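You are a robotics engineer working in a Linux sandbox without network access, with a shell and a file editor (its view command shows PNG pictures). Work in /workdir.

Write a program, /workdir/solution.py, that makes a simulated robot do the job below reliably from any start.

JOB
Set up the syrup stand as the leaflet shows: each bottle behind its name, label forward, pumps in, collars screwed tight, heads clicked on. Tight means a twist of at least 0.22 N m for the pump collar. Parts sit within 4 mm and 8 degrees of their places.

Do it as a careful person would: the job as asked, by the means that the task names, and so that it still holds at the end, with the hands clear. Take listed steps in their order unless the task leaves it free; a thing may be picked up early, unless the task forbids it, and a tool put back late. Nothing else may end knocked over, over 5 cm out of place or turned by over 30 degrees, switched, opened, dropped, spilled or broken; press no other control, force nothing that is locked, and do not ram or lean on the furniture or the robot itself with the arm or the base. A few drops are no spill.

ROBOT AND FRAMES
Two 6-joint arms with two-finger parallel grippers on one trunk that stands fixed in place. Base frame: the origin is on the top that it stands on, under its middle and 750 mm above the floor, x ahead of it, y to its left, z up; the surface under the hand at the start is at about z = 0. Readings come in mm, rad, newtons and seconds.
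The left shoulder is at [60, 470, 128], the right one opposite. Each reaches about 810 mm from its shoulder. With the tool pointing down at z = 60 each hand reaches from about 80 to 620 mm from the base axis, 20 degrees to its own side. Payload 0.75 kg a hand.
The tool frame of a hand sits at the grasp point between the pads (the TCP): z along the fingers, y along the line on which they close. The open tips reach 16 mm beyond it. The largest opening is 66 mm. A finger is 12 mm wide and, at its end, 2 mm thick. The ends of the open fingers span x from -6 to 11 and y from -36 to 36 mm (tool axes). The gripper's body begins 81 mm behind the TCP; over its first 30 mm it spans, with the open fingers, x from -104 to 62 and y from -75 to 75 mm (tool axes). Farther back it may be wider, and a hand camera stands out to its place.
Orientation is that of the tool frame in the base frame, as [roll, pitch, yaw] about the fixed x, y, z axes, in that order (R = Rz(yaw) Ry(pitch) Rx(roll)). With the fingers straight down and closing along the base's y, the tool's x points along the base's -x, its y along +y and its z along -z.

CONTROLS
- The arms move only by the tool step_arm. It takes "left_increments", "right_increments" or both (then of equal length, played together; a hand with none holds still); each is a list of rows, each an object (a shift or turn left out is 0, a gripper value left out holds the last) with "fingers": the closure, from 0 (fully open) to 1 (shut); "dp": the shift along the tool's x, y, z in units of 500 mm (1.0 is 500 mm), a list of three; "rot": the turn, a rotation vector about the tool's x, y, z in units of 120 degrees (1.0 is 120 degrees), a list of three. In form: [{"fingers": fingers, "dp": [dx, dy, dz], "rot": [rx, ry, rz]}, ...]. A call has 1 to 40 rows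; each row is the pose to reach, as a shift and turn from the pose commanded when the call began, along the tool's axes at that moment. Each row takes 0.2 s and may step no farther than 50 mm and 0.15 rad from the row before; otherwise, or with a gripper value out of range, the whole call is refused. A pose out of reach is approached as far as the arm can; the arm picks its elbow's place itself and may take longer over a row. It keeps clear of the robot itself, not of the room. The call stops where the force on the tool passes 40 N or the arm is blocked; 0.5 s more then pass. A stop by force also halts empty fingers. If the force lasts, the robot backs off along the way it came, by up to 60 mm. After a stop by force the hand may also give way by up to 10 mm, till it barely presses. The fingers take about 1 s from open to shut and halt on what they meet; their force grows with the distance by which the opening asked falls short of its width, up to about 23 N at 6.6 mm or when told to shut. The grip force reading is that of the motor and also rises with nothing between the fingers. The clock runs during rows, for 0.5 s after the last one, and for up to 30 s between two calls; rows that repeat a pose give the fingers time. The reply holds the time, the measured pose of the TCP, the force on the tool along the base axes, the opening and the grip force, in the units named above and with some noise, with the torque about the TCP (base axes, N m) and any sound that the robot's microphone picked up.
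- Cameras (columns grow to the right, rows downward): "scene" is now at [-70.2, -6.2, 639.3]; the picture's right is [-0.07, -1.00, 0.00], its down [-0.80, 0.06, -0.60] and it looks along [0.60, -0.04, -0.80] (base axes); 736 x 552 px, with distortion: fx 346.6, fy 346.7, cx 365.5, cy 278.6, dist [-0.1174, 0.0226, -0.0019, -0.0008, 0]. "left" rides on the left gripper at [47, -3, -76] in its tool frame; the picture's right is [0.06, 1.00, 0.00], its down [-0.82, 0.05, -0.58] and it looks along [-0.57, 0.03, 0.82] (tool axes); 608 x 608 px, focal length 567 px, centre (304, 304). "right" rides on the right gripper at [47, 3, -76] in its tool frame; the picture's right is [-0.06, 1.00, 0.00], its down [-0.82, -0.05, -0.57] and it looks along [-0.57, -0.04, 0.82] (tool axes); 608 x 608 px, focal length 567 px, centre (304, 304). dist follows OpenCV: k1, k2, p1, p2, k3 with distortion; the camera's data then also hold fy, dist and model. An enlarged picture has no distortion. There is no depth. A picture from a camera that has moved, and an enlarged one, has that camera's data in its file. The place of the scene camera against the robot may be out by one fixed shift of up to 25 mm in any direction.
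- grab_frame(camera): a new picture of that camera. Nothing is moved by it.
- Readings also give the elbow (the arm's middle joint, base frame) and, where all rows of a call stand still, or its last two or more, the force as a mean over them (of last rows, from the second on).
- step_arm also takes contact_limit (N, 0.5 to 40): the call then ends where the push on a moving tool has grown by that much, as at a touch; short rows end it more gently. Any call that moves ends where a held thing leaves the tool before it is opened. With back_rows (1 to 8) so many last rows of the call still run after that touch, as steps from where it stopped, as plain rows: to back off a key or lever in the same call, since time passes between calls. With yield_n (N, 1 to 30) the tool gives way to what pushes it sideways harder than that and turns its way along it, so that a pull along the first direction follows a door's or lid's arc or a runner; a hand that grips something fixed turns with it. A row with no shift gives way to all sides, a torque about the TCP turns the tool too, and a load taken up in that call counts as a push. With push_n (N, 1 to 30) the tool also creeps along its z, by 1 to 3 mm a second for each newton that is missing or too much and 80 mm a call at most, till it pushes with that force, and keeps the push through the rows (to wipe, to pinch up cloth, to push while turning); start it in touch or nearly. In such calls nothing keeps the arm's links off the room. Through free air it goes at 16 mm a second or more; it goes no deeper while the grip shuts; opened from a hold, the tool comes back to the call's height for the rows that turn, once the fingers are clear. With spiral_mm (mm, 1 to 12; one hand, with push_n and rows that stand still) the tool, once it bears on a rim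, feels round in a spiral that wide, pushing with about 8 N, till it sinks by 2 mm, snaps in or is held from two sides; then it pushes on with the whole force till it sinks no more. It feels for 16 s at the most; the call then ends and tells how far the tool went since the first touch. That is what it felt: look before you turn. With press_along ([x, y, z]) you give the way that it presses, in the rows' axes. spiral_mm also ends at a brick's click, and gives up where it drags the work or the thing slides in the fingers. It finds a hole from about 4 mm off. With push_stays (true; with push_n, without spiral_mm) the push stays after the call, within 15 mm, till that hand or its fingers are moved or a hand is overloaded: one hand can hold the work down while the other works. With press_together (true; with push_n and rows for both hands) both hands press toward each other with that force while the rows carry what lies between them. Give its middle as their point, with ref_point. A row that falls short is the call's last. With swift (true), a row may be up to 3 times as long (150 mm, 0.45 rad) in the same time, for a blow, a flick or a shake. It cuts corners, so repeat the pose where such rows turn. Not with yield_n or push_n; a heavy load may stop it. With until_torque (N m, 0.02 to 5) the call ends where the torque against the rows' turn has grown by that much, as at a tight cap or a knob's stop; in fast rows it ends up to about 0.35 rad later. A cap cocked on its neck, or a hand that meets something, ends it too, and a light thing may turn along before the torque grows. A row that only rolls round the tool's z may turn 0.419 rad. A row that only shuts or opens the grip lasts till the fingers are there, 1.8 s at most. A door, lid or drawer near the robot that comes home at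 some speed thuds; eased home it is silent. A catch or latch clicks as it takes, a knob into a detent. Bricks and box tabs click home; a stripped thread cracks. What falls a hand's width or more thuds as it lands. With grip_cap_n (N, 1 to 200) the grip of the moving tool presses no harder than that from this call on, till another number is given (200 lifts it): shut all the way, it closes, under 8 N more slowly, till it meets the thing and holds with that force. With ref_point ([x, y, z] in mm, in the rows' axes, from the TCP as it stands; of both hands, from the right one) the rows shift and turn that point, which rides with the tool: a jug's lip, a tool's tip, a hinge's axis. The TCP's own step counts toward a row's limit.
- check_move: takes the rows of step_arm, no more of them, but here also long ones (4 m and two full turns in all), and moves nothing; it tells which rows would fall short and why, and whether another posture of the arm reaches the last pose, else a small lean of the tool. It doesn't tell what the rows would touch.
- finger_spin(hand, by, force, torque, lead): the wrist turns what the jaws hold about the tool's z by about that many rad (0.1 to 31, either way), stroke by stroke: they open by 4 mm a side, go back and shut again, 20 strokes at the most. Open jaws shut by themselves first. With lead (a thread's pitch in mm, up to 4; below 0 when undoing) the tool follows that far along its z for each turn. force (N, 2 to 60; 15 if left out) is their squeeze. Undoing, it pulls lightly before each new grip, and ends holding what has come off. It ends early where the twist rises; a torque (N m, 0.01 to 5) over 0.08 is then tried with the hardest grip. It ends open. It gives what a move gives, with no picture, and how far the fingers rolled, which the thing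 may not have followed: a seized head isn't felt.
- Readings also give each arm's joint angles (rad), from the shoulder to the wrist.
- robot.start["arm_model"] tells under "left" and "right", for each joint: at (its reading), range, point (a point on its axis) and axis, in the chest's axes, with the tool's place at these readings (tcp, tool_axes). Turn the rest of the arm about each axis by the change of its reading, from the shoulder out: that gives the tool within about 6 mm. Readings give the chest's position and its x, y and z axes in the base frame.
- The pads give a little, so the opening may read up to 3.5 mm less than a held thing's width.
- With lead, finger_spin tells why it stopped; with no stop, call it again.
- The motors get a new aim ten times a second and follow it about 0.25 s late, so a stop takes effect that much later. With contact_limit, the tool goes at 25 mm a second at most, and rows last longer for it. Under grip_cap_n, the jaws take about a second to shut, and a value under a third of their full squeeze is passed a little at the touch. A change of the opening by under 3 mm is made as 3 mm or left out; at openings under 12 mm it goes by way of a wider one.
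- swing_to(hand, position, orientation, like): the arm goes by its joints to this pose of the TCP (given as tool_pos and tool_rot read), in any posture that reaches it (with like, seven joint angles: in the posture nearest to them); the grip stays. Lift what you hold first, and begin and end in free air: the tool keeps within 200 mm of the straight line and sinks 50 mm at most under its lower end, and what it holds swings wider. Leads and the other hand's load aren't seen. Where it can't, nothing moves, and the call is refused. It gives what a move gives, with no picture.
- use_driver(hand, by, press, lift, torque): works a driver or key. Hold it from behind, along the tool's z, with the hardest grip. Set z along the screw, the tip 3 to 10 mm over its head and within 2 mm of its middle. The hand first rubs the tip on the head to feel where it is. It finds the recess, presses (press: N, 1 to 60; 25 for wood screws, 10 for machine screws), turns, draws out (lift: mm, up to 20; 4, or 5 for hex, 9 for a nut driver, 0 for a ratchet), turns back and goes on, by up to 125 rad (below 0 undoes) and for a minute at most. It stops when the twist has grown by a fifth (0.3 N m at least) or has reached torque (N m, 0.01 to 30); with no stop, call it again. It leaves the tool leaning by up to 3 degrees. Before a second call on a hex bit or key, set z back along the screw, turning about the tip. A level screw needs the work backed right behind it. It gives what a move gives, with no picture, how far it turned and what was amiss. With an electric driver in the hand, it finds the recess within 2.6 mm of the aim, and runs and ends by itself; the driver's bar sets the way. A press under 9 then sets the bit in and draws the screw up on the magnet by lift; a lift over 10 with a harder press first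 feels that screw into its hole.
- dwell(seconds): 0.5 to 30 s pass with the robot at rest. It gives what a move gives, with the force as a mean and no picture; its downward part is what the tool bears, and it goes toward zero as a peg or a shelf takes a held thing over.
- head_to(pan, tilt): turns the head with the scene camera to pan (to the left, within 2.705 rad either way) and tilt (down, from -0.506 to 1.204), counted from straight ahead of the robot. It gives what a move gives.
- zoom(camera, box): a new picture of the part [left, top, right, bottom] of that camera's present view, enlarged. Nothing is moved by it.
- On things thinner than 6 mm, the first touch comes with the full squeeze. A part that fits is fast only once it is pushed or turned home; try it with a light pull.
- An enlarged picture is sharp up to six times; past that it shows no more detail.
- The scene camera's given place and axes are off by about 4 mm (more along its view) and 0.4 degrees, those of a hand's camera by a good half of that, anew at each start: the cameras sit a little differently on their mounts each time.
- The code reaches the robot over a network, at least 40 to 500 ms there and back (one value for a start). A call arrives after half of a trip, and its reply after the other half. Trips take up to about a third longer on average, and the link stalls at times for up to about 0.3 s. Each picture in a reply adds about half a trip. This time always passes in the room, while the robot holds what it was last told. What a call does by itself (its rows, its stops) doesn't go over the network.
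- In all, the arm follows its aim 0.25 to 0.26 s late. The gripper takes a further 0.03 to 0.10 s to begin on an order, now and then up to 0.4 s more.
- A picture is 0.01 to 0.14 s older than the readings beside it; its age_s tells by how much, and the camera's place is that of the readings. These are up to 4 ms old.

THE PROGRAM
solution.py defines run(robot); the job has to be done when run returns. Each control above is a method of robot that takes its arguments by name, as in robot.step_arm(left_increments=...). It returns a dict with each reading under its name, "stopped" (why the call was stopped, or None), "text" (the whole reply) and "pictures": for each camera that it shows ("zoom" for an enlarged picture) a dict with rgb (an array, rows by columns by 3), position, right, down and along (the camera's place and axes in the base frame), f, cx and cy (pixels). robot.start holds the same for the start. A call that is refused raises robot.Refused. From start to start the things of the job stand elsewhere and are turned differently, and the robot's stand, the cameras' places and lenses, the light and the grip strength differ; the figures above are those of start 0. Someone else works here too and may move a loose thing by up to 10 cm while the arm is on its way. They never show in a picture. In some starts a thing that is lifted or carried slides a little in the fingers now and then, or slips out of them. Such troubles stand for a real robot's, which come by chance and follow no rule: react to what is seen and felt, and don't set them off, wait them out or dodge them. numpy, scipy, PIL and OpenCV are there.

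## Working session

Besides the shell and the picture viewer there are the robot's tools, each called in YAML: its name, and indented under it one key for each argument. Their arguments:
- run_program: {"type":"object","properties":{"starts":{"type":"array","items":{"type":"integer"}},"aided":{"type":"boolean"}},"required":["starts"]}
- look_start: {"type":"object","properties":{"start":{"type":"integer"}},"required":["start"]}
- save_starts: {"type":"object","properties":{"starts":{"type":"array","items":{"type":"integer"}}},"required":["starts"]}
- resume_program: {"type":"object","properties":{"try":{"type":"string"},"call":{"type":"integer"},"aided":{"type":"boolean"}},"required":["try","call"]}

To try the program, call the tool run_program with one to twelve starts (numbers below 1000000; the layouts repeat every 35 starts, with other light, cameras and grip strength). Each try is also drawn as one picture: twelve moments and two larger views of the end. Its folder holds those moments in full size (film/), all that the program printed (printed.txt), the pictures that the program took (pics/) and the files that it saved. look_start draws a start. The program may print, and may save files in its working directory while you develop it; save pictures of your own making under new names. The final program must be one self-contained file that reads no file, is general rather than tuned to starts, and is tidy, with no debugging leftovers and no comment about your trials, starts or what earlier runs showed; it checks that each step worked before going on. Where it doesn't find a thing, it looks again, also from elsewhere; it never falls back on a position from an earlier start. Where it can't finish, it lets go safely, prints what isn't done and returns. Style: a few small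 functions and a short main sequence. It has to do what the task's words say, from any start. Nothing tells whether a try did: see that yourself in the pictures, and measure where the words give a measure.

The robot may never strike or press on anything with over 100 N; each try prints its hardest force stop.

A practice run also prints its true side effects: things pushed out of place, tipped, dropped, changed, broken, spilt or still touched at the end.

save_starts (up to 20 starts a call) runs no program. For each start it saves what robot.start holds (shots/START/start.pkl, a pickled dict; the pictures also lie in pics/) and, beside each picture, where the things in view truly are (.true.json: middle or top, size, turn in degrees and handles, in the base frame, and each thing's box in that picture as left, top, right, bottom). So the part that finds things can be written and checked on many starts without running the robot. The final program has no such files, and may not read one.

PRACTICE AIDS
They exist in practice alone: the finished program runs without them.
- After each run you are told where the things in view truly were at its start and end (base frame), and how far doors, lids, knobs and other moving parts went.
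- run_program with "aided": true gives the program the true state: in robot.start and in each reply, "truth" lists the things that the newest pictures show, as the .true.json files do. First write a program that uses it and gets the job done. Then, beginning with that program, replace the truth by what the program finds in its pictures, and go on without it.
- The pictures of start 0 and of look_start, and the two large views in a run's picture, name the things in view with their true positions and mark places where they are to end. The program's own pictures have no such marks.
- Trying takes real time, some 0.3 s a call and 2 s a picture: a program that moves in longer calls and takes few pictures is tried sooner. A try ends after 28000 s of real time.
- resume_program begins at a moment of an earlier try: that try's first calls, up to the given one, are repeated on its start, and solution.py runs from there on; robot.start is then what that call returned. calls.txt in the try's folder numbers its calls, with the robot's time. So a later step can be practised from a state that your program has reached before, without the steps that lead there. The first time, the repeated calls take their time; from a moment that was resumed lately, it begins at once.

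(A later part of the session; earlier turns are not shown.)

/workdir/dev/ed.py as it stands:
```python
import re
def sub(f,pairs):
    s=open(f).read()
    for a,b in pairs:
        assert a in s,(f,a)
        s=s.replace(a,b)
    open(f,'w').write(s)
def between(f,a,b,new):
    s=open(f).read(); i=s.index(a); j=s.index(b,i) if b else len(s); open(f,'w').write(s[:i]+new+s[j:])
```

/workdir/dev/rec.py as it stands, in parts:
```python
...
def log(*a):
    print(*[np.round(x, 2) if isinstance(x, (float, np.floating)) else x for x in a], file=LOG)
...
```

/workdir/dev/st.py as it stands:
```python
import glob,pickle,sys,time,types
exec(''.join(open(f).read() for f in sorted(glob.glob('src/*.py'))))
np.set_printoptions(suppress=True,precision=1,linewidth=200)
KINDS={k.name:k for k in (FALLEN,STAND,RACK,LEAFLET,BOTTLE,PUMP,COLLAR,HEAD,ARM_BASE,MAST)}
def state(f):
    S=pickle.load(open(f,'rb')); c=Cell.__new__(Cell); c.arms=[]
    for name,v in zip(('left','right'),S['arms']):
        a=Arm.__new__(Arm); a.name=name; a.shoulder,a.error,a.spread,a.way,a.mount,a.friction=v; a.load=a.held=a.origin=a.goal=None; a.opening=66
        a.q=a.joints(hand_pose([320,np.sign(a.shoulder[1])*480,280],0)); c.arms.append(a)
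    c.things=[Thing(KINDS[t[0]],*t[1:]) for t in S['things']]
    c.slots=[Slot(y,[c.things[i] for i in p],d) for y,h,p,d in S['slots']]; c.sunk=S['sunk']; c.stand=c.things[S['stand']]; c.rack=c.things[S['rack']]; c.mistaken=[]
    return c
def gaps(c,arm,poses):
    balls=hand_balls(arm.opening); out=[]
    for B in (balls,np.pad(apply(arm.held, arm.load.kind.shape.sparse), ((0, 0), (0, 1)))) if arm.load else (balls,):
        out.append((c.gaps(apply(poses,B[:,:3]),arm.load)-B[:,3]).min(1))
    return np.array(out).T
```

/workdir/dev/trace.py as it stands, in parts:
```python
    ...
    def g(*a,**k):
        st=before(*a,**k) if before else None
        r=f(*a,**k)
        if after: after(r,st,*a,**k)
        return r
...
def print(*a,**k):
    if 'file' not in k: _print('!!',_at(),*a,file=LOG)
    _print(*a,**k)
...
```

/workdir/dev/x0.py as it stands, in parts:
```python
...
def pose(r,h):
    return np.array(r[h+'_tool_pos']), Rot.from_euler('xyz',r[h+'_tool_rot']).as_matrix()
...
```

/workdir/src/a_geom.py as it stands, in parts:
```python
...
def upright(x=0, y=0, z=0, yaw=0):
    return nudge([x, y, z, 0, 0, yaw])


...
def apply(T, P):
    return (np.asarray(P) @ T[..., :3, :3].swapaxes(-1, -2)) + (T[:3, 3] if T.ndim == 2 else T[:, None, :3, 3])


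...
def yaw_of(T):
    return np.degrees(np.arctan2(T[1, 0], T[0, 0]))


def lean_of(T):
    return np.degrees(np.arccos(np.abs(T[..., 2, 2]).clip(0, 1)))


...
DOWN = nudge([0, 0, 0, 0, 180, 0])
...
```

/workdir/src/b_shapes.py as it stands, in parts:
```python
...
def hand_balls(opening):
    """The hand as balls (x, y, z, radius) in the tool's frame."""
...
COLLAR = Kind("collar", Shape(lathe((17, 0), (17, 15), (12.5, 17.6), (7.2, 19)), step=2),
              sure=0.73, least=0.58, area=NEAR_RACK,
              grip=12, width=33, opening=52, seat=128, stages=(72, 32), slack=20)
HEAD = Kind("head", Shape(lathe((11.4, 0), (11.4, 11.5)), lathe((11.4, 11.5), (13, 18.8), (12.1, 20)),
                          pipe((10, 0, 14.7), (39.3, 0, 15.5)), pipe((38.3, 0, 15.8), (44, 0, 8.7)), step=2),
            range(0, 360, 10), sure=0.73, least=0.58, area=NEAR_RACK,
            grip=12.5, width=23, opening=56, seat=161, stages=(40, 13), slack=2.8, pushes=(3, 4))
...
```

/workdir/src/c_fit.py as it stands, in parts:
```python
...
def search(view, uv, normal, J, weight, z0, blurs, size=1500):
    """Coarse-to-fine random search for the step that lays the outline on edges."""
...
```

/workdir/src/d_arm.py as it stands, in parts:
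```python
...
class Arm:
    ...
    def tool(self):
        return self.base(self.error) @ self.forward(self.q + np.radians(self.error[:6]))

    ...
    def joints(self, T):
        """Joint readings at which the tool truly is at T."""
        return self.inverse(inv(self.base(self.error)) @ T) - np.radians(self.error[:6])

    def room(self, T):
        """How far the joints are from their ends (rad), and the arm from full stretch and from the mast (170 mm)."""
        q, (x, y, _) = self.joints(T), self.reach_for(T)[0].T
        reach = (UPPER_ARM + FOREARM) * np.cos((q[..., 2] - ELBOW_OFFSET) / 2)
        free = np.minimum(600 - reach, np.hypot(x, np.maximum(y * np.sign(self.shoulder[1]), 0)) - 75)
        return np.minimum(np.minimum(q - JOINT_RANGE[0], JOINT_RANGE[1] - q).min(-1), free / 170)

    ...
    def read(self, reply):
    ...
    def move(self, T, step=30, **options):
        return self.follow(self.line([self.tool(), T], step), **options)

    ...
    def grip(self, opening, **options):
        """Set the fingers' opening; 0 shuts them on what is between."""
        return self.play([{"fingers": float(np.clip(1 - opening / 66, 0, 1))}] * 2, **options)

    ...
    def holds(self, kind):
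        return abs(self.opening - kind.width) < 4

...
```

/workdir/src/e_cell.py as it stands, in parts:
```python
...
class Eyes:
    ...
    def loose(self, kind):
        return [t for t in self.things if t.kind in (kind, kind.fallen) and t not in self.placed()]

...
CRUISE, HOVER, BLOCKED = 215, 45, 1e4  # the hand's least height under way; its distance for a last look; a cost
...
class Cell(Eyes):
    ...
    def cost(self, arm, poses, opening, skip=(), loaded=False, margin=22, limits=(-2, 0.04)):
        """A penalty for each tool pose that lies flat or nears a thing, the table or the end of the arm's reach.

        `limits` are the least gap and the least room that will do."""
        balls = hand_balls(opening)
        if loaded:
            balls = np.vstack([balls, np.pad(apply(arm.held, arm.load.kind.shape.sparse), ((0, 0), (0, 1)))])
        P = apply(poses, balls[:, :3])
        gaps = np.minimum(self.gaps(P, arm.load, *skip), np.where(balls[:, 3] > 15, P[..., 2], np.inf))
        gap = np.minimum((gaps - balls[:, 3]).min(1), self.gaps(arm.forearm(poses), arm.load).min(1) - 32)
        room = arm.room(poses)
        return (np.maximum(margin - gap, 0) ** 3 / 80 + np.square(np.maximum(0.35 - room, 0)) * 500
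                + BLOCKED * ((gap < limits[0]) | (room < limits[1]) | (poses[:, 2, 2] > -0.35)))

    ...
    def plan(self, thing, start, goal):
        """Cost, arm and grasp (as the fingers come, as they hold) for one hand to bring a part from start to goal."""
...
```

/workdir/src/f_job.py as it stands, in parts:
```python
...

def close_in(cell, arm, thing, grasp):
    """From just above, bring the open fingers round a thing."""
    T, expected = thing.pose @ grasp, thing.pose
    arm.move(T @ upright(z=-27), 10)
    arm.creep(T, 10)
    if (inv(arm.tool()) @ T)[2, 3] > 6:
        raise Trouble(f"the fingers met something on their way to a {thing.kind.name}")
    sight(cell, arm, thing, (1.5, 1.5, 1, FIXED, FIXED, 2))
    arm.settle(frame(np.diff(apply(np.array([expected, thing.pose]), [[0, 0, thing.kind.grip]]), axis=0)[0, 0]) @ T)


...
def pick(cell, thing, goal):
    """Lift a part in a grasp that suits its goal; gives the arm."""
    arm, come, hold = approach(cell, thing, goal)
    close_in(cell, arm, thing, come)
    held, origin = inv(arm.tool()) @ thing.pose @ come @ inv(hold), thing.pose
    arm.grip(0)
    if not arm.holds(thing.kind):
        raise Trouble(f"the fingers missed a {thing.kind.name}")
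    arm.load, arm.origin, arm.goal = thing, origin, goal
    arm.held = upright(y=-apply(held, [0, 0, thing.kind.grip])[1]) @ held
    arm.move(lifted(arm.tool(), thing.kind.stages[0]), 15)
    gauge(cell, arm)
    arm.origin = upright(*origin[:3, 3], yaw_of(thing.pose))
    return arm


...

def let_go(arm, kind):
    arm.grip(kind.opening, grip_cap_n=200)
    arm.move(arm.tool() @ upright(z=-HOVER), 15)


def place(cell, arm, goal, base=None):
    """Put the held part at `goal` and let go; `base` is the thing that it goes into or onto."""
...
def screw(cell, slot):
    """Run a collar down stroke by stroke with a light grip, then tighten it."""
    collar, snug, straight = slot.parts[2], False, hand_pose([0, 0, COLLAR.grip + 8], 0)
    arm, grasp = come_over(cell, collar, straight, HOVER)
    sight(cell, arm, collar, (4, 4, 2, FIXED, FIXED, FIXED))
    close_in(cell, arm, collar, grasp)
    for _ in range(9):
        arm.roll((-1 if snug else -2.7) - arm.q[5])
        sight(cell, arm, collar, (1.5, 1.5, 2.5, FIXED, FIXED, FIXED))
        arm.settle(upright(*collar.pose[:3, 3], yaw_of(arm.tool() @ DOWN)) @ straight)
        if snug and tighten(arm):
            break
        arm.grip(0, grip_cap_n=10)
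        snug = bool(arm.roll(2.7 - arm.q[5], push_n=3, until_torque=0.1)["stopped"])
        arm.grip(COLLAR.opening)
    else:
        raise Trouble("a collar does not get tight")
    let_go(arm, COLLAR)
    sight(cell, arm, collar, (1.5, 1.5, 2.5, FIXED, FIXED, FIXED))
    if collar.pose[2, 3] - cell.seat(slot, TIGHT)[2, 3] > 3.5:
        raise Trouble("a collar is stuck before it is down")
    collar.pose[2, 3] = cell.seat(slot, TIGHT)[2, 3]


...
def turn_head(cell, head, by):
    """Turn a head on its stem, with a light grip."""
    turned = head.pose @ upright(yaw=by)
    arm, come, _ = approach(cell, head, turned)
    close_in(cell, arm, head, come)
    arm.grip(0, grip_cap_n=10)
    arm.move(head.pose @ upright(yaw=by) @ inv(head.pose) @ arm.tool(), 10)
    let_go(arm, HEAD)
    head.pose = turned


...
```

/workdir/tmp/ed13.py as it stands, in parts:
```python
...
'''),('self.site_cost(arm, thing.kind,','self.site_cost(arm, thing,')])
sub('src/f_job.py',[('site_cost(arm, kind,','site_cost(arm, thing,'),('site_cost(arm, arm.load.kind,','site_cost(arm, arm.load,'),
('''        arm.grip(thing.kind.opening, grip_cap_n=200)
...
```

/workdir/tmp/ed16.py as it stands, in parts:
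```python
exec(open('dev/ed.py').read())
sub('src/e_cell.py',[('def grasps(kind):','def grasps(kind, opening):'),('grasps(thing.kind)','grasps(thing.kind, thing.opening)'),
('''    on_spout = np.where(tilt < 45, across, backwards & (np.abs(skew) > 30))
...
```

```bash
cd /workdir && awk '$1>=618 && $1<=640' runs/056_start325/moves.txt | cut -c1-130; sed -n '/#618/,/#636/p' runs/056_start325/log.txt | grep "settle\|track\|SHIFT" | cut -c1-150; grep "rack" runs/056_start325/log.txt | tail -3 | cut -c1-170; grep CAL runs/056_start325/log.txt | cut -c1-200; grep -n "^6[23][0-9] " runs/056_start325/truth.txt | head -3 | cut -c1-200; ls runs/056_start325/pics | tail -130 | head -0
```

```text
618 step_arm right 38 [444.9, -230.9, 62.4] [1.2, 1.0, 4.1] [-0.17, 0.15, 0.02] 56.0 0.0 
620 step_arm right 4 [442.4, -229.9, 50.2] [0.7, 0.2, 3.4] [-0.24, 0.3, -0.12] 55.9 0.0 
621 step_arm right 3 [440.8, -228.8, 40.9] [2.2, 4.2, 4.4] [-0.28, 0.27, -0.14] 56.0 0.3 
622 step_arm right 3 [439.1, -229.0, 33.2] [-0.2, 3.6, 4.3] [-0.2, 0.13, -0.16] 56.2 0.4 
623 step_arm right 4 [438.2, -229.1, 25.4] [5.1, 8.9, 13.2] [-0.62, 1.05, -0.31] 56.4 1.0 
624 step_arm right 2 [438.3, -229.1, 26.1] [3.5, 7.9, 0.9] [-0.29, 0.11, -0.21] 56.4 2.2 
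626 step_arm right 3 [438.4, -228.9, 25.6] [7.3, 11.7, 10.2] [-1.1, 1.34, -0.44] 56.2 0.7 
627 step_arm right 3 [438.4, -228.8, 25.6] [9.7, 16.7, 14.1] [-1.56, 1.4, -0.48] 56.2 1.2 
628 step_arm right 3 [438.5, -228.8, 25.6] [12.4, 20.0, 18.3] [-1.73, 1.51, -0.57] 56.2 0.4 
629 step_arm right 2 [429.4, -221.1, 18.5] [2.6, 18.3, 6.9] [-1.19, 0.59, -0.55] 0.0 25.6 
630 step_arm right 2 [429.5, -221.1, 18.5] [0.0, -0.1, -0.5] [0.1, -0.01, -0.02] 40.1 0.0 
631 step_arm right 2 [429.5, -221.1, 18.5] [-0.2, -1.1, -0.8] [0.11, -0.03, -0.02] 40.1 0.0 
632 step_arm right 17 [432.6, -218.6, 19.6] [5.2, 3.8, 1.0] [-0.69, 0.92, -0.14] 40.1 0.0 stopped in row 3 (right hand): the force
633 step_arm right 39 [315.2, -490.9, 284.3] [5.4, 0.7, 1.6] [-0.09, -0.21, -0.03] 40.1 0.0 
637 step_arm right 2 [313.5, -490.7, 284.6] [2.8, -0.7, 0.1] [-0.06, -0.09, -0.03] 56.0 0.0 
638 step_arm right 24 [424.2, -368.6, 237.1] [-6.9, 0.2, -4.0] [-0.12, -0.19, -0.12] 56.0 0.0 
639 step_arm right 23 [458.8, -265.4, 54.9] [1.7, 0.3, 2.6] [-0.07, 0.18, 0.23] 56.0 0.1 
     #628 t1257 settle 3 [-0.8  5.7  3.6]
    #634 t1275 track S o213_stand (267.2 -66.9 -0.0 yaw -0 lean 0.0) moved [ 0.  -0.1 -0. ] [ 0. -0. -0.] sup 0.92 
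    #634 t1275 track S o213_stand (267.2 -66.9 -0.0 yaw -0 lean 0.0) moved [ 0.  -0.1 -0. ] [ 0. -0. -0.] sup 0.92 
    #673 t1386 track S o225_stand (267.2 -66.9 -0.0 yaw -0 lean 0.0) moved [ 0.  -0.1 -0. ] [ 0. -0. -0.] sup 0.91 
    #691 t1421 track S o230_stand (267.2 -66.9 -0.0 yaw -0 lean 0.0) moved [ 0.  -0.1 -0. ] [ 0. -0. -0.] sup 0.91 ERR [ 0.  -0.1 -0. ] yaw 180 TILT 0
CAL left [ 0.11 -0.13 -0.25 -0.37  0.27 -2.1   2.61  0.3   2.44  0.17  0.24 -0.    3.92 12.98 -0.05  0.07  0.17  0.  ]
CAL right [ 0.11  0.15 -0.26 -0.32  0.4  -1.09  0.66  1.53  3.03 -0.39 -0.04 -0.11  4.11 12.73 -1.57  0.13  0.02  0.01]
174:625 grab_frame 1251.7 [{'name': 'vanilla syrup', 'centre': [263.0, 5.0, 76.0], 'size': [50.0, 50.0, 132.0], 'yaw': -92.0, 'tilt': 0, 'foot_top_z': [10.0, 142.0]}, {'name': 'dip pump', 'centre': [2
175:634 zoom 1275.2 [{'name': 'vanilla syrup', 'centre': [263.0, 5.0, 76.0], 'size': [50.0, 50.0, 132.0], 'yaw': -92.0, 'tilt': 0, 'foot_top_z': [10.0, 142.0]}, {'name': 'dip pump', 'centre': [263.0, 
176:635 zoom 1275.2 [{'name': 'vanilla syrup', 'centre': [263.0, 5.0, 76.0], 'size': [50.0, 50.0, 132.0], 'yaw': -92.0, 'tilt': 0, 'foot_top_z': [10.0, 142.0]}, {'name': 'dip pump', 'centre': [263.0, 
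```

```bash
cd /workdir && cat > tmp/t1.py <<'EOF'
exec(open('dev/st.py').read())
c=state('runs/056_start325/state0616.pkl'); arm=c.arms[1]; arm.opening=56
t=c.loose(HEAD)[0]; print(t.pose[:3,3], c.rack.pose[:3,3], yaw_of(c.rack.pose))
site=upright(270,-260,0,90); cost,a,come,hold=c.plan(t,t.pose,site); T=t.pose@come; print(cost,T[:3,3],yaw_of(T@DOWN),lean_of(T))
B=hand_balls(56)
for d in (45,27,10,0):
    P=apply(T@upright(z=-d),B[:,:3]); g=c.gaps(P,t)-B[:,3]; i=np.argsort(g)[:3]; print(d,g[i],B[i],P[i].round())
print(arm.room(T[None]), arm.joints(T))
EOF
python3 tmp/t1.py; ls runs/056_start325/pics | grep -n "right" | sed -n '150,175p' | tr '\n' ' '
```

```text
[ 442.9 -223.3   -0.3] [ 386.8 -296.2   -0.6] 0.03759034557818032
222.95560287156383 [ 443.8 -222.1   20.8] -126.13462800312284 9.999997567428862
45 [4.7 5.6 7.1] [[ -9.  -36.5 -14.    7. ]
 [-12.  -41.5 -34.    9.5]
 [-14.  -47.  -58.   13. ]] [[ 415. -199.   80.]
 [ 411. -196.  101.]
 [ 408. -191.  125.]]
27 [2.2 3.1 4.6] [[ -9.  -36.5 -14.    7. ]
 [-12.  -41.5 -34.    9.5]
 [-14.  -47.  -58.   13. ]] [[ 413. -202.   63.]
 [ 410. -199.   83.]
 [ 406. -194.  107.]]
10 [-0.2  0.7  2.2] [[ -9.  -36.5 -14.    7. ]
 [-12.  -41.5 -34.    9.5]
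 [-14.  -47.  -58.   13. ]] [[ 412. -204.   46.]
 [ 408. -201.   66.]
 [ 405. -196.   90.]]
0 [-1.6 -0.8 -0.7] [[  -9.   -36.5  -14.     7. ]
 [ -50.     0.  -120.    25. ]
 [ -12.   -41.5  -34.     9.5]] [[ 411. -206.   36.]
 [ 427. -245.  148.]
 [ 407. -202.   56.]]
[0.1] [ 0.6  0.6  1.5 -0.1  1.3  2.8]
312:593_right.png 313:597_right.json 314:597_right.png 317:600_right.json 318:600_right.png 319:603_right.json 320:603_right.png 321:613_right.json 322:613_right.png 323:617_right.json 324:617_right.png 325:621_right.json 326:621_right.png 327:623_right.json 328:623_right.png 335:633_right.json 336:633_right.png 337:638_right.json 338:638_right.png 339:645_right.json 340:645_right.png 343:648_right.json 344:648_right.png 345:651_right.json 346:651_right.png 347:660_right.json 
```

```bash
cd /workdir && python3 - <<'EOF'
import re,glob,numpy as np
R=[]
for f in sorted(glob.glob('runs/056*/log.txt')+glob.glob('runs/041*/log.txt')+glob.glob('runs/046*/log.txt')):
    L=open(f).read().split('\n')
    for i,l in enumerate(L[:-1]):
        m=re.search(r'creep (\d+) .*off \[([^\]]*)\] z/F (.*) lat',l)
        if m and ' sight ' in L[i+1] and 'SNAP' not in l:
            v=np.array(m[2].split(),float); R.append((np.linalg.norm(v),f[5:18],l.strip()[:120]))
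R.sort(); a=np.array([r[0] for r in R]); print(len(a),np.percentile(a,[50,90,99]))
for r in R[-12:]: print('%.1f'%r[0],*r[1:])
EOF
n=$(grep -n "does not go home" runs/056_start333/log.txt | head -1 | cut -d: -f1); sed -n "$((n-42)),$((n+3))p" runs/056_start333/log.txt | grep -v "track S" | cut -c1-190 | awk '!/gauge/ || NR%2==0'
```

```text
393 [0.91104336 1.7216236  3.14899995]
2.4 041_start257/ #445 t805 creep 3  off [ 0.1 -0.4  2.4] z/F 12.8/2 8.2/2 2.4/3 lat 1.0 0.6 0.4
2.5 041_start251/ #101 t253 creep 3  off [ 0.  -0.4  2.5] z/F 15.1/-0 9.4/1 2.5/3 lat 8.2 3.3 0.4
2.5 056_start325/ #647 t1322 creep 3  off [0.3 0.8 2.4] z/F 10.7/-2 7.4/3 2.4/3 lat 15.3 7.5 0.9
2.6 056_start337/ #97 t240 creep 3  off [ 1.8 -0.3  1.8] z/F 12.3/2 9.9/0 1.8/-1 lat 9.7 3.7 1.8
2.7 056_start350/ #385 t724 creep 3  off [-0.8 -0.9 -2.4] z/F 17.9/4 9.3/4 -2.4/-1 lat 2.7 2.5 1.2
2.7 041_start236/ #403 t646 creep 3  off [-0.7 -1.7 -2. ] z/F 15.5/4 8.6/4 -2.0/3 lat 8.1 4.1 1.8
3.1 041_start251/ #444 t790 creep 3  off [ 0.8 -0.  -3. ] z/F 16.9/0 10.4/3 -3.0/0 lat 0.6 0.3 0.8
3.1 041_start257/ #105 t268 creep 3  off [-0.8  1.4 -2.7] z/F 15.4/2 7.5/3 -2.7/1 lat 8.8 4.8 1.6
3.2 056_start358/ #48 t168 creep 3  off [-0.2  1.7  2.7] z/F 14.8/0 8.1/-2 2.7/2 lat 9.1 3.1 1.7
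3.5 056_start354/ #445 t812 creep 3  off [ 1.5 -1.   3. ] z/F 14.5/2 7.4/2 3.0/2 lat 0.9 1.0 1.8
6.4 041_start225/ #456 t962 creep 3  off [2.3 3.1 5.1] z/F 14.2/-0 11.2/0 5.1/2 lat 8.6 0.6 3.9
7.0 056_start325/ #624 t1252 creep 4  off [-1.2  5.6  4. ] z/F 18.8/5 11.1/5 3.3/15 4.0/3 lat 6.0 5.7 5.8 5.7
   #562 t945 PICKED head right open 23.9 grip pt [ 0.2 -0.6  9.8]
   halfway 7.01 (130.0 20.0 0.0 yaw -90 lean 0.0)
   #563 t960 travel right (129.4 18.3 62.1 yaw 90 tilt 11)
    #564 t960 gauge H o183_head (129.0 16.8 30.0 yaw -90 lean 1.3) moved [ 0.   0.1 -0.2] [ 0.2 -0.2 -0. ] sup 0.84 ERR [ 0.7  0.9 -0.6] yaw -0 TILT 1
    #567 t964 gauge H o185_head (127.7 20.5 17.2 yaw -90 lean 0.7) moved [ 0. -0.  0.] [-0.   0.1 -0. ] sup 0.82 ERR [ 0.4  0.2 -1. ] yaw -0 TILT 1
     #569 t967 settle 2 [ 1.1 -0.  -0.2]
     #577 t975 creep 8  off [0.6 0.4 2.7] z/F 15.0/3 12.6/4 9.8/3 6.4/3 4.8/3 3.0/5 2.7/9 2.7/-1 lat 1.5 0.8 0.8 1.1 0.7
    #578 t975 gauge H o187_head (129.3 20.2 -0.4 yaw -90 lean 0.7) moved [ 0.  -0.2  0. ] [ 0.1 -0.9  0.1] sup 0.81 ERR [ 0.9  1.2 -0.3] yaw 0 TILT 0
   #581 t981 PICK head (130.0 20.0 0.0 yaw -90 lean 0.0) cost 7
   #584 t997 travel left (130.0 20.0 65.5 yaw -100 tilt 0)
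    #585 t997 sight H o189_head (129.5 20.4 -0.4 yaw -90 lean 0.0) moved [-0.5  0.4 -0.4] [-0.   0.   0.4] sup 0.85 ERR [ 0.3  1.3 -0.4] yaw -1 TILT 0
     #589 t1003 creep 3  off [-0.2 -0.2 -0.3] z/F 18.0/4 8.8/4 -0.3/4 lat 1.8 1.1 0.3
    #590 t1003 sight H o190_head (129.7 20.6 -0.5 yaw -90 lean 0.0) moved [ 0.1  0.2 -0.1] [0.  0.  0.1] sup 0.78 ERR [ 0.5  1.5 -0.5] yaw -1 TILT 0
     #593 t1006 settle 3 [-0.4 -0.4  0.7]
    #596 t1010 gauge H o191_head (128.2 21.1 38.4 yaw -89 lean 0.8) moved [-0.3  1.8 -0.6] [0.2 1.  1. ] sup 0.80 ERR [ 0.2  0.8 -0.9] yaw 0 TILT 0
   #596 t1010 PICKED head left open 23.4 grip pt [ 2.  -0.6  9.2]
   #597 t1018 travel left (250.6 41.2 232.8 yaw 169 tilt 1)
    #599 t1018 gauge H o194_head (251.1 42.7 214.7 yaw 180 lean 0.1) moved [0.  0.1 0.1] [-0.   0.  -0.1] sup 0.79 ERR [ 1.3 -0.9 -0.3] yaw -0 TILT 1
    #599 t1018 take_aim H o196_collar (265.2 40.1 131.8 yaw 50 lean 0.0) moved [ 1.1 -0.1  0.3] [ 0. -0. -0.] sup 0.93 ERR [ 0.9 -0.5  1.3] yaw 0 TILT 0
    #602 t1023 gauge H o198_head (262.9 39.1 183.4 yaw 179 lean 3.6) moved [-0.   0.1 -0.6] [-1.5  3.4 -0.6] sup 0.64 ERR [ 0.6 -0.6 -1.5] yaw -1 TILT 1
     #605 t1027 settle 3 [-0.4 -0.7  0.8]
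     #610 t1032 creep 5  off [-0.7 -0.6  8.4] z/F 15.7/3 14.3/4 10.7/4 8.4/11 8.4/0 lat 1.0 0.5 0.8 1.0 0.9
    #611 t1032 gauge H o200_head (262.5 38.4 176.5 yaw 180 lean 0.4) moved [ 0.1 -0.   0.1] [0.1 0.1 0. ] sup 0.78 ERR [ 1.8 -1.1  0.6] yaw -0 TILT 1
   #613 t1036 travel left (250.6 41.3 232.5 yaw 169 tilt 1)
    #615 t1036 gauge H o202_head (251.9 40.4 209.9 yaw -180 lean 0.7) moved [-0.  0.  0.] [ 0.  -0.1  0.1] sup 0.84 ERR [ 1.2 -0.2  0.1] yaw 0 TILT 1
    #615 t1036 take_aim H o204_collar (265.4 39.8 131.8 yaw 50 lean 0.0) moved [ 1.3 -0.4  0.3] [-0. -0. -0.] sup 0.95 ERR [ 1.1 -0.8  1.3] yaw 0 TILT 0
    #618 t1041 gauge H o206_head (263.3 38.3 185.3 yaw 180 lean 0.4) moved [ 0.  -0.   0.1] [-0. -0. -0.] sup 0.83 ERR [ 1.5 -0.3  0.4] yaw -0 TILT 1
     #620 t1044 settle 2 [-1.  -0.4 -0.3]
     #626 t1050 creep 6  off [-0.5 -0.1  8.8] z/F 16.6/4 13.6/4 8.6/8 8.6/6 8.9/13 8.8/-0 lat 1.7 0.6 0.6 0.9 0.5
    #627 t1050 gauge H o208_head (263.2 38.6 176.3 yaw 180 lean 0.3) moved [-0.  -0.  -0.2] [ 0.1  0.2 -0. ] sup 0.81 ERR [1.4 0.1 0.3] yaw -0 TILT 1
!! #628 t1053 Trying again: a head does not go home.
   #629 t1060 travel left (130.0 18.7 61.1 yaw -100 tilt 1)
    #630 t1060 gauge H o210_head (131.8 18.2 40.8 yaw -88 lean 0.3) moved [ 0.  -0.1 -0.3] [0.  0.1 0.2] sup 0.76 ERR [ 0.9  1.1 -1.2] yaw -0 TILT 1
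```

```bash
cd /workdir && python3 - <<'EOF'
import sys; sys.path.insert(0,'dev')
from ed import *
sub('src/f_job.py',[
('''def let_go(arm, kind):
    arm.grip(kind.opening, grip_cap_n=200)
    arm.move(arm.tool() @ upright(z=-HOVER), 15)


''',''),
('''def close_in(cell''','''def let_go(arm, thing):
    """Open the fingers and draw them back the way they came."""
    arm.grip(thing.opening, grip_cap_n=200)
    arm.move(arm.tool() @ upright(z=-HOVER), 15)


def close_in(cell'''),
('''    if (inv(arm.tool()) @ T)[2, 3] > 6:
''','''    if norm((arm.tool() - T)[:3, 3]) > 6:
        let_go(arm, thing)
'''),
('''    if not arm.holds(thing.kind):
        raise''','''    if not arm.holds(thing.kind):
        let_go(arm, thing)
        raise'''),
("let_go(arm, kind)","let_go(arm, thing)"),("let_go(arm, COLLAR)","let_go(arm, collar)"),("let_go(arm, HEAD)","let_go(arm, head)"),
])
sub('src/e_cell.py',[('''        return (np.maximum(margin - gap, 0) ** 3 / 80 + np.square(np.maximum(0.35 - room, 0)) * 500
''','''        return (np.maximum(margin - gap, 0) ** 3 / 80 + np.clip(4 - gap, 0, 6) * 30
                + np.square(np.maximum(0.35 - room, 0)) * 500
''')])
EOF
python3 tmp/t1.py | head -2; sed -n '/#653/,/#654/p' runs/056_start325/log.txt | cut -c1-200; python3 tmp/summ.py 'runs/056*' | cut -c1-220 | head -60
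```

```text
[ 442.9 -223.3   -0.3] [ 386.8 -296.2   -0.6] 0.03759034557818032
389.7293755283082 [ 443.8 -222.1   20.8] -126.13462800312284 9.999997567428862
    #653 t1330 gauge H o217_head (484.8 -308.8 70.2 yaw -69 lean 0.1) moved [-0.4 -0.4  0.1] [0.2 0.3 1.1] sup 0.69 ERR [ 2.6 -0.3 -0.8] yaw 6 TILT 0
    #653 t1330 gauge H o218_head (484.7 -308.9 70.3 yaw -69 lean 0.2) moved [-0.5 -0.5  0.2] [-0.1  0.2  1.1] sup 0.67 ERR [ 2.6 -0.4 -0.7] yaw 6 TILT 0
   #653 t1330 PICKED head right open 23.0 grip pt [-1.   0.6 11.8]
   halfway 10252.11 (210.0 -280.0 0.0 yaw -90 lean 0.0)
!! #653 t1330 Trying again: a head cannot be put down the way it is held.
   halfway 49.26 (230.0 -300.0 0.0 yaw -90 lean 0.0)
   #654 t1352 travel right (233.3 -309.7 58.5 yaw 104 tilt 55)
056_start325  b:0 b:5 b:2 p:-0 p:-1 p:-0 c:16 c:17 c:0 h:2 h:! a head is not where it sh! h:0 h:! the fingers missed a head! h:! a head cannot be put down!1 h:2, 
      twist 0.36-0.01/3 0.42-0.01/3 0.41--0.03/3 heard snap snap snap
056_start329  b:-0 b:0 b:1 p:-1 p:-1 p:-2 c:4 c:-0 c:0 h:1 h:0 h:2,1, 
      twist 0.38--0.02/3 0.34-0.01/3 0.37-0.01/3 heard snap snap snap
056_start330  b:1,1,1 b:1 b:-1 p:-0 p:-1 p:-1 c:16 c:-0 c:0 h:1,3,2 h:1 h:-1,0, 
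      twist 0.42--0.00/3 0.38-0.01/3 0.36-0.02/3 heard snap snap snap
056_start333  b:-2 b:0 b:-2 p:-1 p:-2 p:-0 c:-0 c:15 c:14 h:-1,4,5,! a head does not go home.!-0 h:0 h:2 h:-0,0, 
      twist 0.37-0.02/3 0.33--0.01/3 0.37-0.04/3 heard snap snap snap
056_start337  b:-1 b:1 b:0 p:-0 p:-1 p:-1 c:16 c:0 c:16 h:1 h:3,0 h:1,4,-0, 
      twist 0.41-0.03/3 0.33--0.03/3 0.36-0.00/3 heard snap snap snap
056_start343  b:-0,-1 b:-0 b:-0 p:0 p:-0 p:-0 c:17 c:0 c:-0 h:1 h:1 h:1, 
      twist 0.37-0.01/3 0.46-0.04/3 0.34--0.01/3 heard snap snap snap
056_start346  b:-0 b:0 b:-0 p:-0 p:-1 p:1 c:16 c:-0 c:1 h:0 h:-1 h:0,1, 
      twist 0.34-0.01/3 0.33-0.00/3 0.47-0.03/3 heard snap snap snap
056_start350  b:-0 b:1 b:-0 p:1 p:-1 p:-0 c:0 c:0 c:0 h:1 h:1 h:1, 
      twist 0.34--0.01/3 0.48-0.03/3 0.34--0.02/3 heard snap snap snap
056_start352  b:1,-0 b:2 b:1 p:-1 p:-1 p:-1 c:0 c:-0 c:16 h:1 h:1 h:2,2, 
      twist 0.38-0.02/3 0.32--0.01/3 0.37-0.03/3 heard snap snap snap
056_start354  b:-0 b:1 b:! a bottle has slipped from! b:-1 p:-1 p:-2 p:2 c:-0 c:-0 c:-0 h:0 h:1 h:1,1, 
      twist 0.37-0.02/3 0.45-0.02/3 0.41-0.06/3 heard snap snap snap
056_start356  b:1 b:1 b:1 p:0 p:-1 p:-0 c:17 c:0 c:0 h:2,1 h:-0 h:2,1, 
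      twist 0.39-0.02/3 0.43-0.02/3 0.36--0.01/3 heard snap snap snap
056_start358  b:0 b:-0 b:-1 p:0 p:-2 p:2 c:0 c:-0 c:-0 h:1 h:-1 h:1,-1, 
      twist 0.42--0.01/3 0.45-0.04/3 0.42--0.00/3 heard snap snap snap
```

```bash
cd /workdir && cat build.sh && awk 'length>120' src/*.py | head && wc -l src/*.py && ls runs | tail -15
```

```text
#!/bin/bash
cd /workdir
if [ "$1" = final ]; then cat src/*.py > solution.py; else cat src/*.py dev/rec.py dev/trace.py > solution.py; fi
python3 -m py_compile solution.py && wc -l solution.py
   95 src/a_geom.py
  187 src/b_shapes.py
  157 src/c_fit.py
  178 src/d_arm.py
  403 src/e_cell.py
  422 src/f_job.py
 1442 total
053_start243
054_start243
055_start243
056_start325
056_start329
056_start330
056_start333
056_start337
056_start343
056_start346
056_start350
056_start352
056_start354
056_start356
056_start358
```

```bash
cd /workdir && cat src/a_geom.py src/b_shapes.py
```

```text
"""Set up the syrup stand: bottles behind their names, pumps in, collars screwed tight, heads clicked on.

Things are found by laying the outlines of their shapes on the edges in the pictures. Each arm's readings are
corrected from views of the stand; every part is then lined up by eye and put home by feel.
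"""
from collections import Counter
from contextlib import suppress
from dataclasses import dataclass, field
from functools import cache
from itertools import product

import cv2
import numpy as np
from numpy.linalg import inv, norm
from scipy.optimize import linear_sum_assignment
from scipy.spatial import ConvexHull
from scipy.spatial.transform import Rotation


class Trouble(Exception):
    """A step did not work out."""


# ---------------------------------------------------------------- frames (mm, degrees)

def frame(p=(0, 0, 0), R=np.eye(3)):
    T = np.zeros(np.broadcast_shapes(np.shape(p)[:-1], R.shape[:-2]) + (4, 4))
    T[..., :3, :3], T[..., :3, 3], T[..., 3, 3] = R, p, 1
    return T


def nudge(x):
    """Frame from a shift and a rotation vector."""
    return frame(x[:3], cv2.Rodrigues(np.radians(x[3:6]))[0])


def upright(x=0, y=0, z=0, yaw=0):
    return nudge([x, y, z, 0, 0, yaw])


def raised(T, dz):
    return upright(z=dz) @ T


def lifted(T, dz=0):
    """Tool poses, raised by dz; those that slant in low, as under the rack, are drawn back along the fingers."""
    z, steep = T[..., 2:3, 3], -T[..., 2:3, 2]
    back = T[..., :3, 2] * (z - 90) / np.maximum(steep, 0.3)
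    return frame(np.where((steep < 0.75) & (z < 90), back, [0, 0, dz])) @ T


def at_least(T, z):
    """The poses, raised to height z where they are lower."""
    return frame(np.maximum(T[..., :3, 3], [-np.inf, -np.inf, z]), T[..., :3, :3])


def apart(A, B):
    """Distance between two poses, seen from above."""
    return norm((A - B)[..., :2, 3], axis=-1)


def grid(*ranges):
    return np.array(list(product(*[np.arange(*r) for r in ranges])), float)


def apply(T, P):
    return (np.asarray(P) @ T[..., :3, :3].swapaxes(-1, -2)) + (T[:3, 3] if T.ndim == 2 else T[:, None, :3, 3])


def rotvec(T):
    return Rotation.from_matrix(T[..., :3, :3]).as_rotvec()


def yaw_of(T):
    return np.degrees(np.arctan2(T[1, 0], T[0, 0]))


def lean_of(T):
    return np.degrees(np.arccos(np.abs(T[..., 2, 2]).clip(0, 1)))


def wrap(angle):
    return (angle + 180) % 360 - 180


def spread_of(*sigmas):
    return np.diag(np.square(np.hstack(sigmas).astype(float)))


DOWN = nudge([0, 0, 0, 0, 180, 0])


def hand_pose(p, yaw, tilt=0):
    """Tool pose whose camera looks towards `yaw`, with the fingers tilted that way by `tilt`."""
    return upright(*p, yaw) @ nudge([0, 0, 0, 0, -tilt, 0]) @ DOWN


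# ---------------------------------------------------------------- shapes

def box(x0, x1, y0, y1, z0, z1):
    return [(x, y, z) for x in (x0, x1) for y in (y0, y1) for z in (z0, z1)]


def lathe(*profile, n=36):
    a = np.arange(n) * 2 * np.pi / n
    return np.vstack([np.c_[r * np.cos(a), r * np.sin(a), np.full(n, z)] for r, z in profile])


class Shape:
    """A union of convex pieces, with sample points along their edges.

    `lines` are seen but hide nothing; `blanks` are solid but show no edges."""

    def __init__(self, *pieces, lines=(), blanks=(), step=3.0):
        self.planes = [np.unique(ConvexHull(pts).equations.round(4), axis=0) for pts in (*pieces, *blanks)]
        self.bounds = [p[np.unique((grid(*[(-1, 2)] * 3) @ p[:, :3].T).argmax(1))] for p in self.planes]
        rows = []
        for pts in map(np.array, (*pieces, *lines)):
            hull = ConvexHull(pts)
            for i, others in enumerate(hull.neighbors):
                for j in others[others > i]:
                    n1, n2 = hull.equations[[i, j], :3]
                    if n1 @ n2 < 0.99999:
                        a, b = pts[np.intersect1d(hull.simplices[i], hull.simplices[j])]
                        size = norm(b - a)
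                        n = max(1, round(size / step))
                        rows += [np.r_[a + (b - a) * (k + 0.5) / n, (b - a) / size, n1, n2, size / n / step]
                                 for k in range(n)]
        self.points, self.along, self.n1, self.n2, weight = np.split(np.array(rows), [3, 6, 9, 12], axis=1)
        self.weight = weight[:, 0]
        self.crease = (self.n1 * self.n2).sum(1) < 0.94
        self.sparse = self.points[np.unique(self.points // 14, axis=0, return_index=True)[1]]
        corners = np.vstack([*pieces, *blanks])
        self.middle = (corners.min(0) + corners.max(0)) / 2
        self.radius = norm(corners - self.middle, axis=1).max()

    def hides(self, P, eye):
        """Which of the points are hidden from `eye` by this shape."""
        near = norm(np.cross(P - eye, self.middle - eye), axis=1) < self.radius * norm(P - eye, axis=1)
        hidden, P = np.zeros(len(P), bool), P[near]
        for planes in self.planes:
            start, rate = P @ planes[:, :3].T + planes[:, 3] + 0.15, (eye - P) @ planes[:, :3].T
            t = -start / np.where(np.abs(rate) < 1e-9, 1e-9, rate)
            enter, leave = np.where(rate <= -1e-9, t, 0).max(1), np.where(rate > -1e-9, t, 1).min(1)
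            hidden[near] |= np.maximum(enter, 0) < np.minimum(leave, 1)
        return hidden

    def outline(self, eye):
        """Indices of the edge points that show from `eye`."""
        front1, front2 = (((eye - self.points) * n).sum(1) > 0 for n in (self.n1, self.n2))
        i = np.flatnonzero((front1 != front2) | (front1 & self.crease))
        return i[~self.hides(self.points[i], eye)]

    def distance(self, T, P, far=70):
        """Lower bound of the distance from each point to the shape, when that stands at T."""
        d, offset = np.full(P.shape[:-1], float(far)), P - apply(T, self.middle)
        near = np.einsum("...i,...i", offset, offset) < (self.radius + far) ** 2
        Q = apply(inv(T), P[near]).T
        d[near] = np.min([(planes[:, :3] @ Q + planes[:, 3:]).max(0) for planes in self.bounds], 0)
        return d


def bar(x0, x1, y0, y1):
    return box(x0, x1, y0, y1, 10, 31) + box(x0 + 2, x1 - 2, y0 + 2, y1 - 2, 31, 34)


def ring(r, z):
    return lathe((r, z), (0, z - 0.05))


def pipe(a, b):
    turn = Rotation.align_vectors([np.subtract(b, a)], [[0, 0, 1]])[0].as_matrix()
    return apply(frame(a, turn), lathe((3.1, 0), (3.1, norm(np.subtract(b, a))), n=20))


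def rounded(corners, r):
    ball = lathe(*[(r * np.cos(a), r * np.sin(a)) for a in np.linspace(-1.5, 1.5, 11)], n=20)
    return np.vstack([ball + corner for corner in corners])


def bottle(T=np.eye(4)):
    body, neck, *lines = (apply(T, points) for points in (
        rounded(box(-19.8, 19.8, -19.8, 19.8, 5, 100.5), 4.5), lathe((13.4, 105), (13.4, 132.6), n=12),
        ring(13.4, 132.8), ring(9.3, 132.8), ring(20.7, 105.5),
        box(-24.4, 24.4, -24.4, 24.4, 100, 100) + [(0, 0, 99.9)]))
    return Shape(body, blanks=[neck], lines=lines)


def finger(side):
    return [(x * wide, side * y, z) for z, wide, ys in ((18, 7.5, (0, 2)), (-4, 14, (0, 9)), (-56, 29, (6, 31)))
            for x in (-1, 1) for y in ys]


def hand_balls(opening):
    """The hand as balls (x, y, z, radius) in the tool's frame."""
    taper = (13, 4, 2, 3), (2, 6, 4.5, 4.5), (-14, 9, 8.5, 7), (-34, 12, 13.5, 9.5), (-58, 14, 19, 13)
    fingers = [(x * wide, y * (opening / 2 + out), z, r) for x in (-1, 1) for y in (-1, 1) for z, wide, out, r in taper]
    rail = [(x, y, -88, 20) for x in (-12, 12) for y in (-58, -20, 20, 58)]
    camera = [(x, y, z, 19) for x, z in ((-78, -119), (-96, -111)) for y in (-10, 10)]
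    body = [(48, 0, -84, 18), (-50, 0, -120, 25), (0, 0, -135, 40), (0, 0, -185, 40)]
    between = [(0, 0, z, 10) for z in (-25, -45)]
    return np.array(fingers + between + rail + camera + body)


# ---------------------------------------------------------------- the things of the job

TABLE = (20, 520), (-500, 370)    # where things are looked for
NEAR_RACK = (20, 520), (-500, 220)
TOPPLED = nudge([-70, 0, 24.4, 0, 90, 0])  # how a fallen bottle lies over the spot under its grip


@dataclass(eq=False)
class Kind:
    name: str
    shape: Shape
    yaws: range = range(1)  # the turns about the upright that look different
    step: float = 3         # how finely pictures are searched for it
    sure: float = 0.62      # the least match that counts as found
    least: float = 0.45     # the least match that bears this out from close by
    area: tuple = TABLE
    grip: float = 0         # the height at which it is gripped
    width: float = 0        # the opening that is read there
    opening: float = 0      # the opening with which the fingers go round it
    seat: float = 0         # its height over the pocket's floor when it has been put on
    stages: tuple = ()      # the two heights over that at which it is lined up by eye
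    slack: float = 12       # how far short of its seat it may stop and yet slide home when let go
    pushes: tuple = (3, 5, 8)  # how hard it is pushed towards its seat, try by try
    fallen: "Kind" = None   # the same part, lying on its side


@dataclass(eq=False)
class Thing:
    kind: Kind
    pose: np.ndarray
    quality: float = 1      # how well it matched the picture it was found in
    hue: float = 0
    faces: dict = field(default_factory=dict)  # of a bottle: whether each face seen has the label
    tried: list = field(default_factory=list)  # the arms and grasps with which moving it has failed
    hemmed: bool = False    # whether the hand has to squeeze in to take it

    @property
    def opening(self):
        return self.kind.width + 10 if self.hemmed else self.kind.opening


@dataclass(eq=False)
class Slot:
    y: float
    parts: list = field(default_factory=list)
    done: int = 0


STAND = Kind("stand", Shape(bar(26, 42, -128, 128), bar(-42, -26, -128, 128), *[
    bar(-26, 26, a, b) for a, b in ((-128, -111), (-59, -26), (26, 59), (111, 128))], step=4), range(-21, 22, 3), 6)
RACK = Kind("rack", Shape(box(-20, 20, -85, 85, 110, 124), box(-20, 20, -85, -75, 0, 110),
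                          box(-20, 20, 75, 85, 0, 110), step=5), range(-20, 21, 5), 6)
LEAFLET = Kind("leaflet", Shape(box(-96, 96, -210, 210, 0, 0) + box(38, 38, -210, 210, 265, 265), step=12),
               range(-20, 21, 4), 10, area=((400, 700), (-330, 330)))
FALLEN = Kind("fallen bottle", bottle(TOPPLED), range(0, 360, 10), 4, sure=0.65,
              grip=24.4, width=49, opening=66, stages=(45, 40))
BOTTLE = Kind("bottle", bottle(), range(0, 90, 10), 4, sure=0.69,
              grip=121, width=26, opening=48, stages=(45, 40), fallen=FALLEN)
PUMP = Kind("pump", Shape(lathe((13, 0), (13, 2)), lathe((6.5, 2), (6.5, 22), (5.5, 24)),
                          lathe((4, 24), (4, 33), (3, 34)), lathe((8, 0), (8, -30), (4, -40)),
                          lathe((3, -40), (3, -115), (1.5, -118)), step=2),
            grip=16, width=12, opening=34, seat=132, stages=(140, 136))
COLLAR = Kind("collar", Shape(lathe((17, 0), (17, 15), (12.5, 17.6), (7.2, 19)), step=2),
              sure=0.73, least=0.58, area=NEAR_RACK,
              grip=12, width=33, opening=52, seat=128, stages=(72, 32), slack=20)
HEAD = Kind("head", Shape(lathe((11.4, 0), (11.4, 11.5)), lathe((11.4, 11.5), (13, 18.8), (12.1, 20)),
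                          pipe((10, 0, 14.7), (39.3, 0, 15.5)), pipe((38.3, 0, 15.8), (44, 0, 8.7)), step=2),
            range(0, 360, 10), sure=0.73, least=0.58, area=NEAR_RACK,
            grip=12.5, width=23, opening=56, seat=161, stages=(40, 13), slack=2.8, pushes=(3, 4))
ARM_BASE = Kind("arm base", Shape(apply(upright(yaw=22.5), lathe((110, 0), (110, 10), n=8)),
                                  lathe((104, 0), (104, 130), n=12), step=20))
MAST = Kind("mast", Shape(lathe((55, 0), (55, 15), n=12),
                          box(-25, 25, -25, 25, 0, 0) + box(-100, -45, -25, 25, 400, 400), step=20))
FALLEN_NECK = Shape(apply(TOPPLED, lathe((13.6, 112), (13.6, 132.6))), lines=[apply(TOPPLED, ring(9.3, 132.8))],
                    blanks=[apply(TOPPLED, box(-24.4, 24.4, -24.4, 24.4, 1, 104.5))], step=2)
FINGERS = {side: Shape(finger(side)) for side in (-1, 1)}

TIGHT, CLICKED = 121.5, 156  # heights over the pocket's floor of a screwed-down collar and a clicked-on head
```

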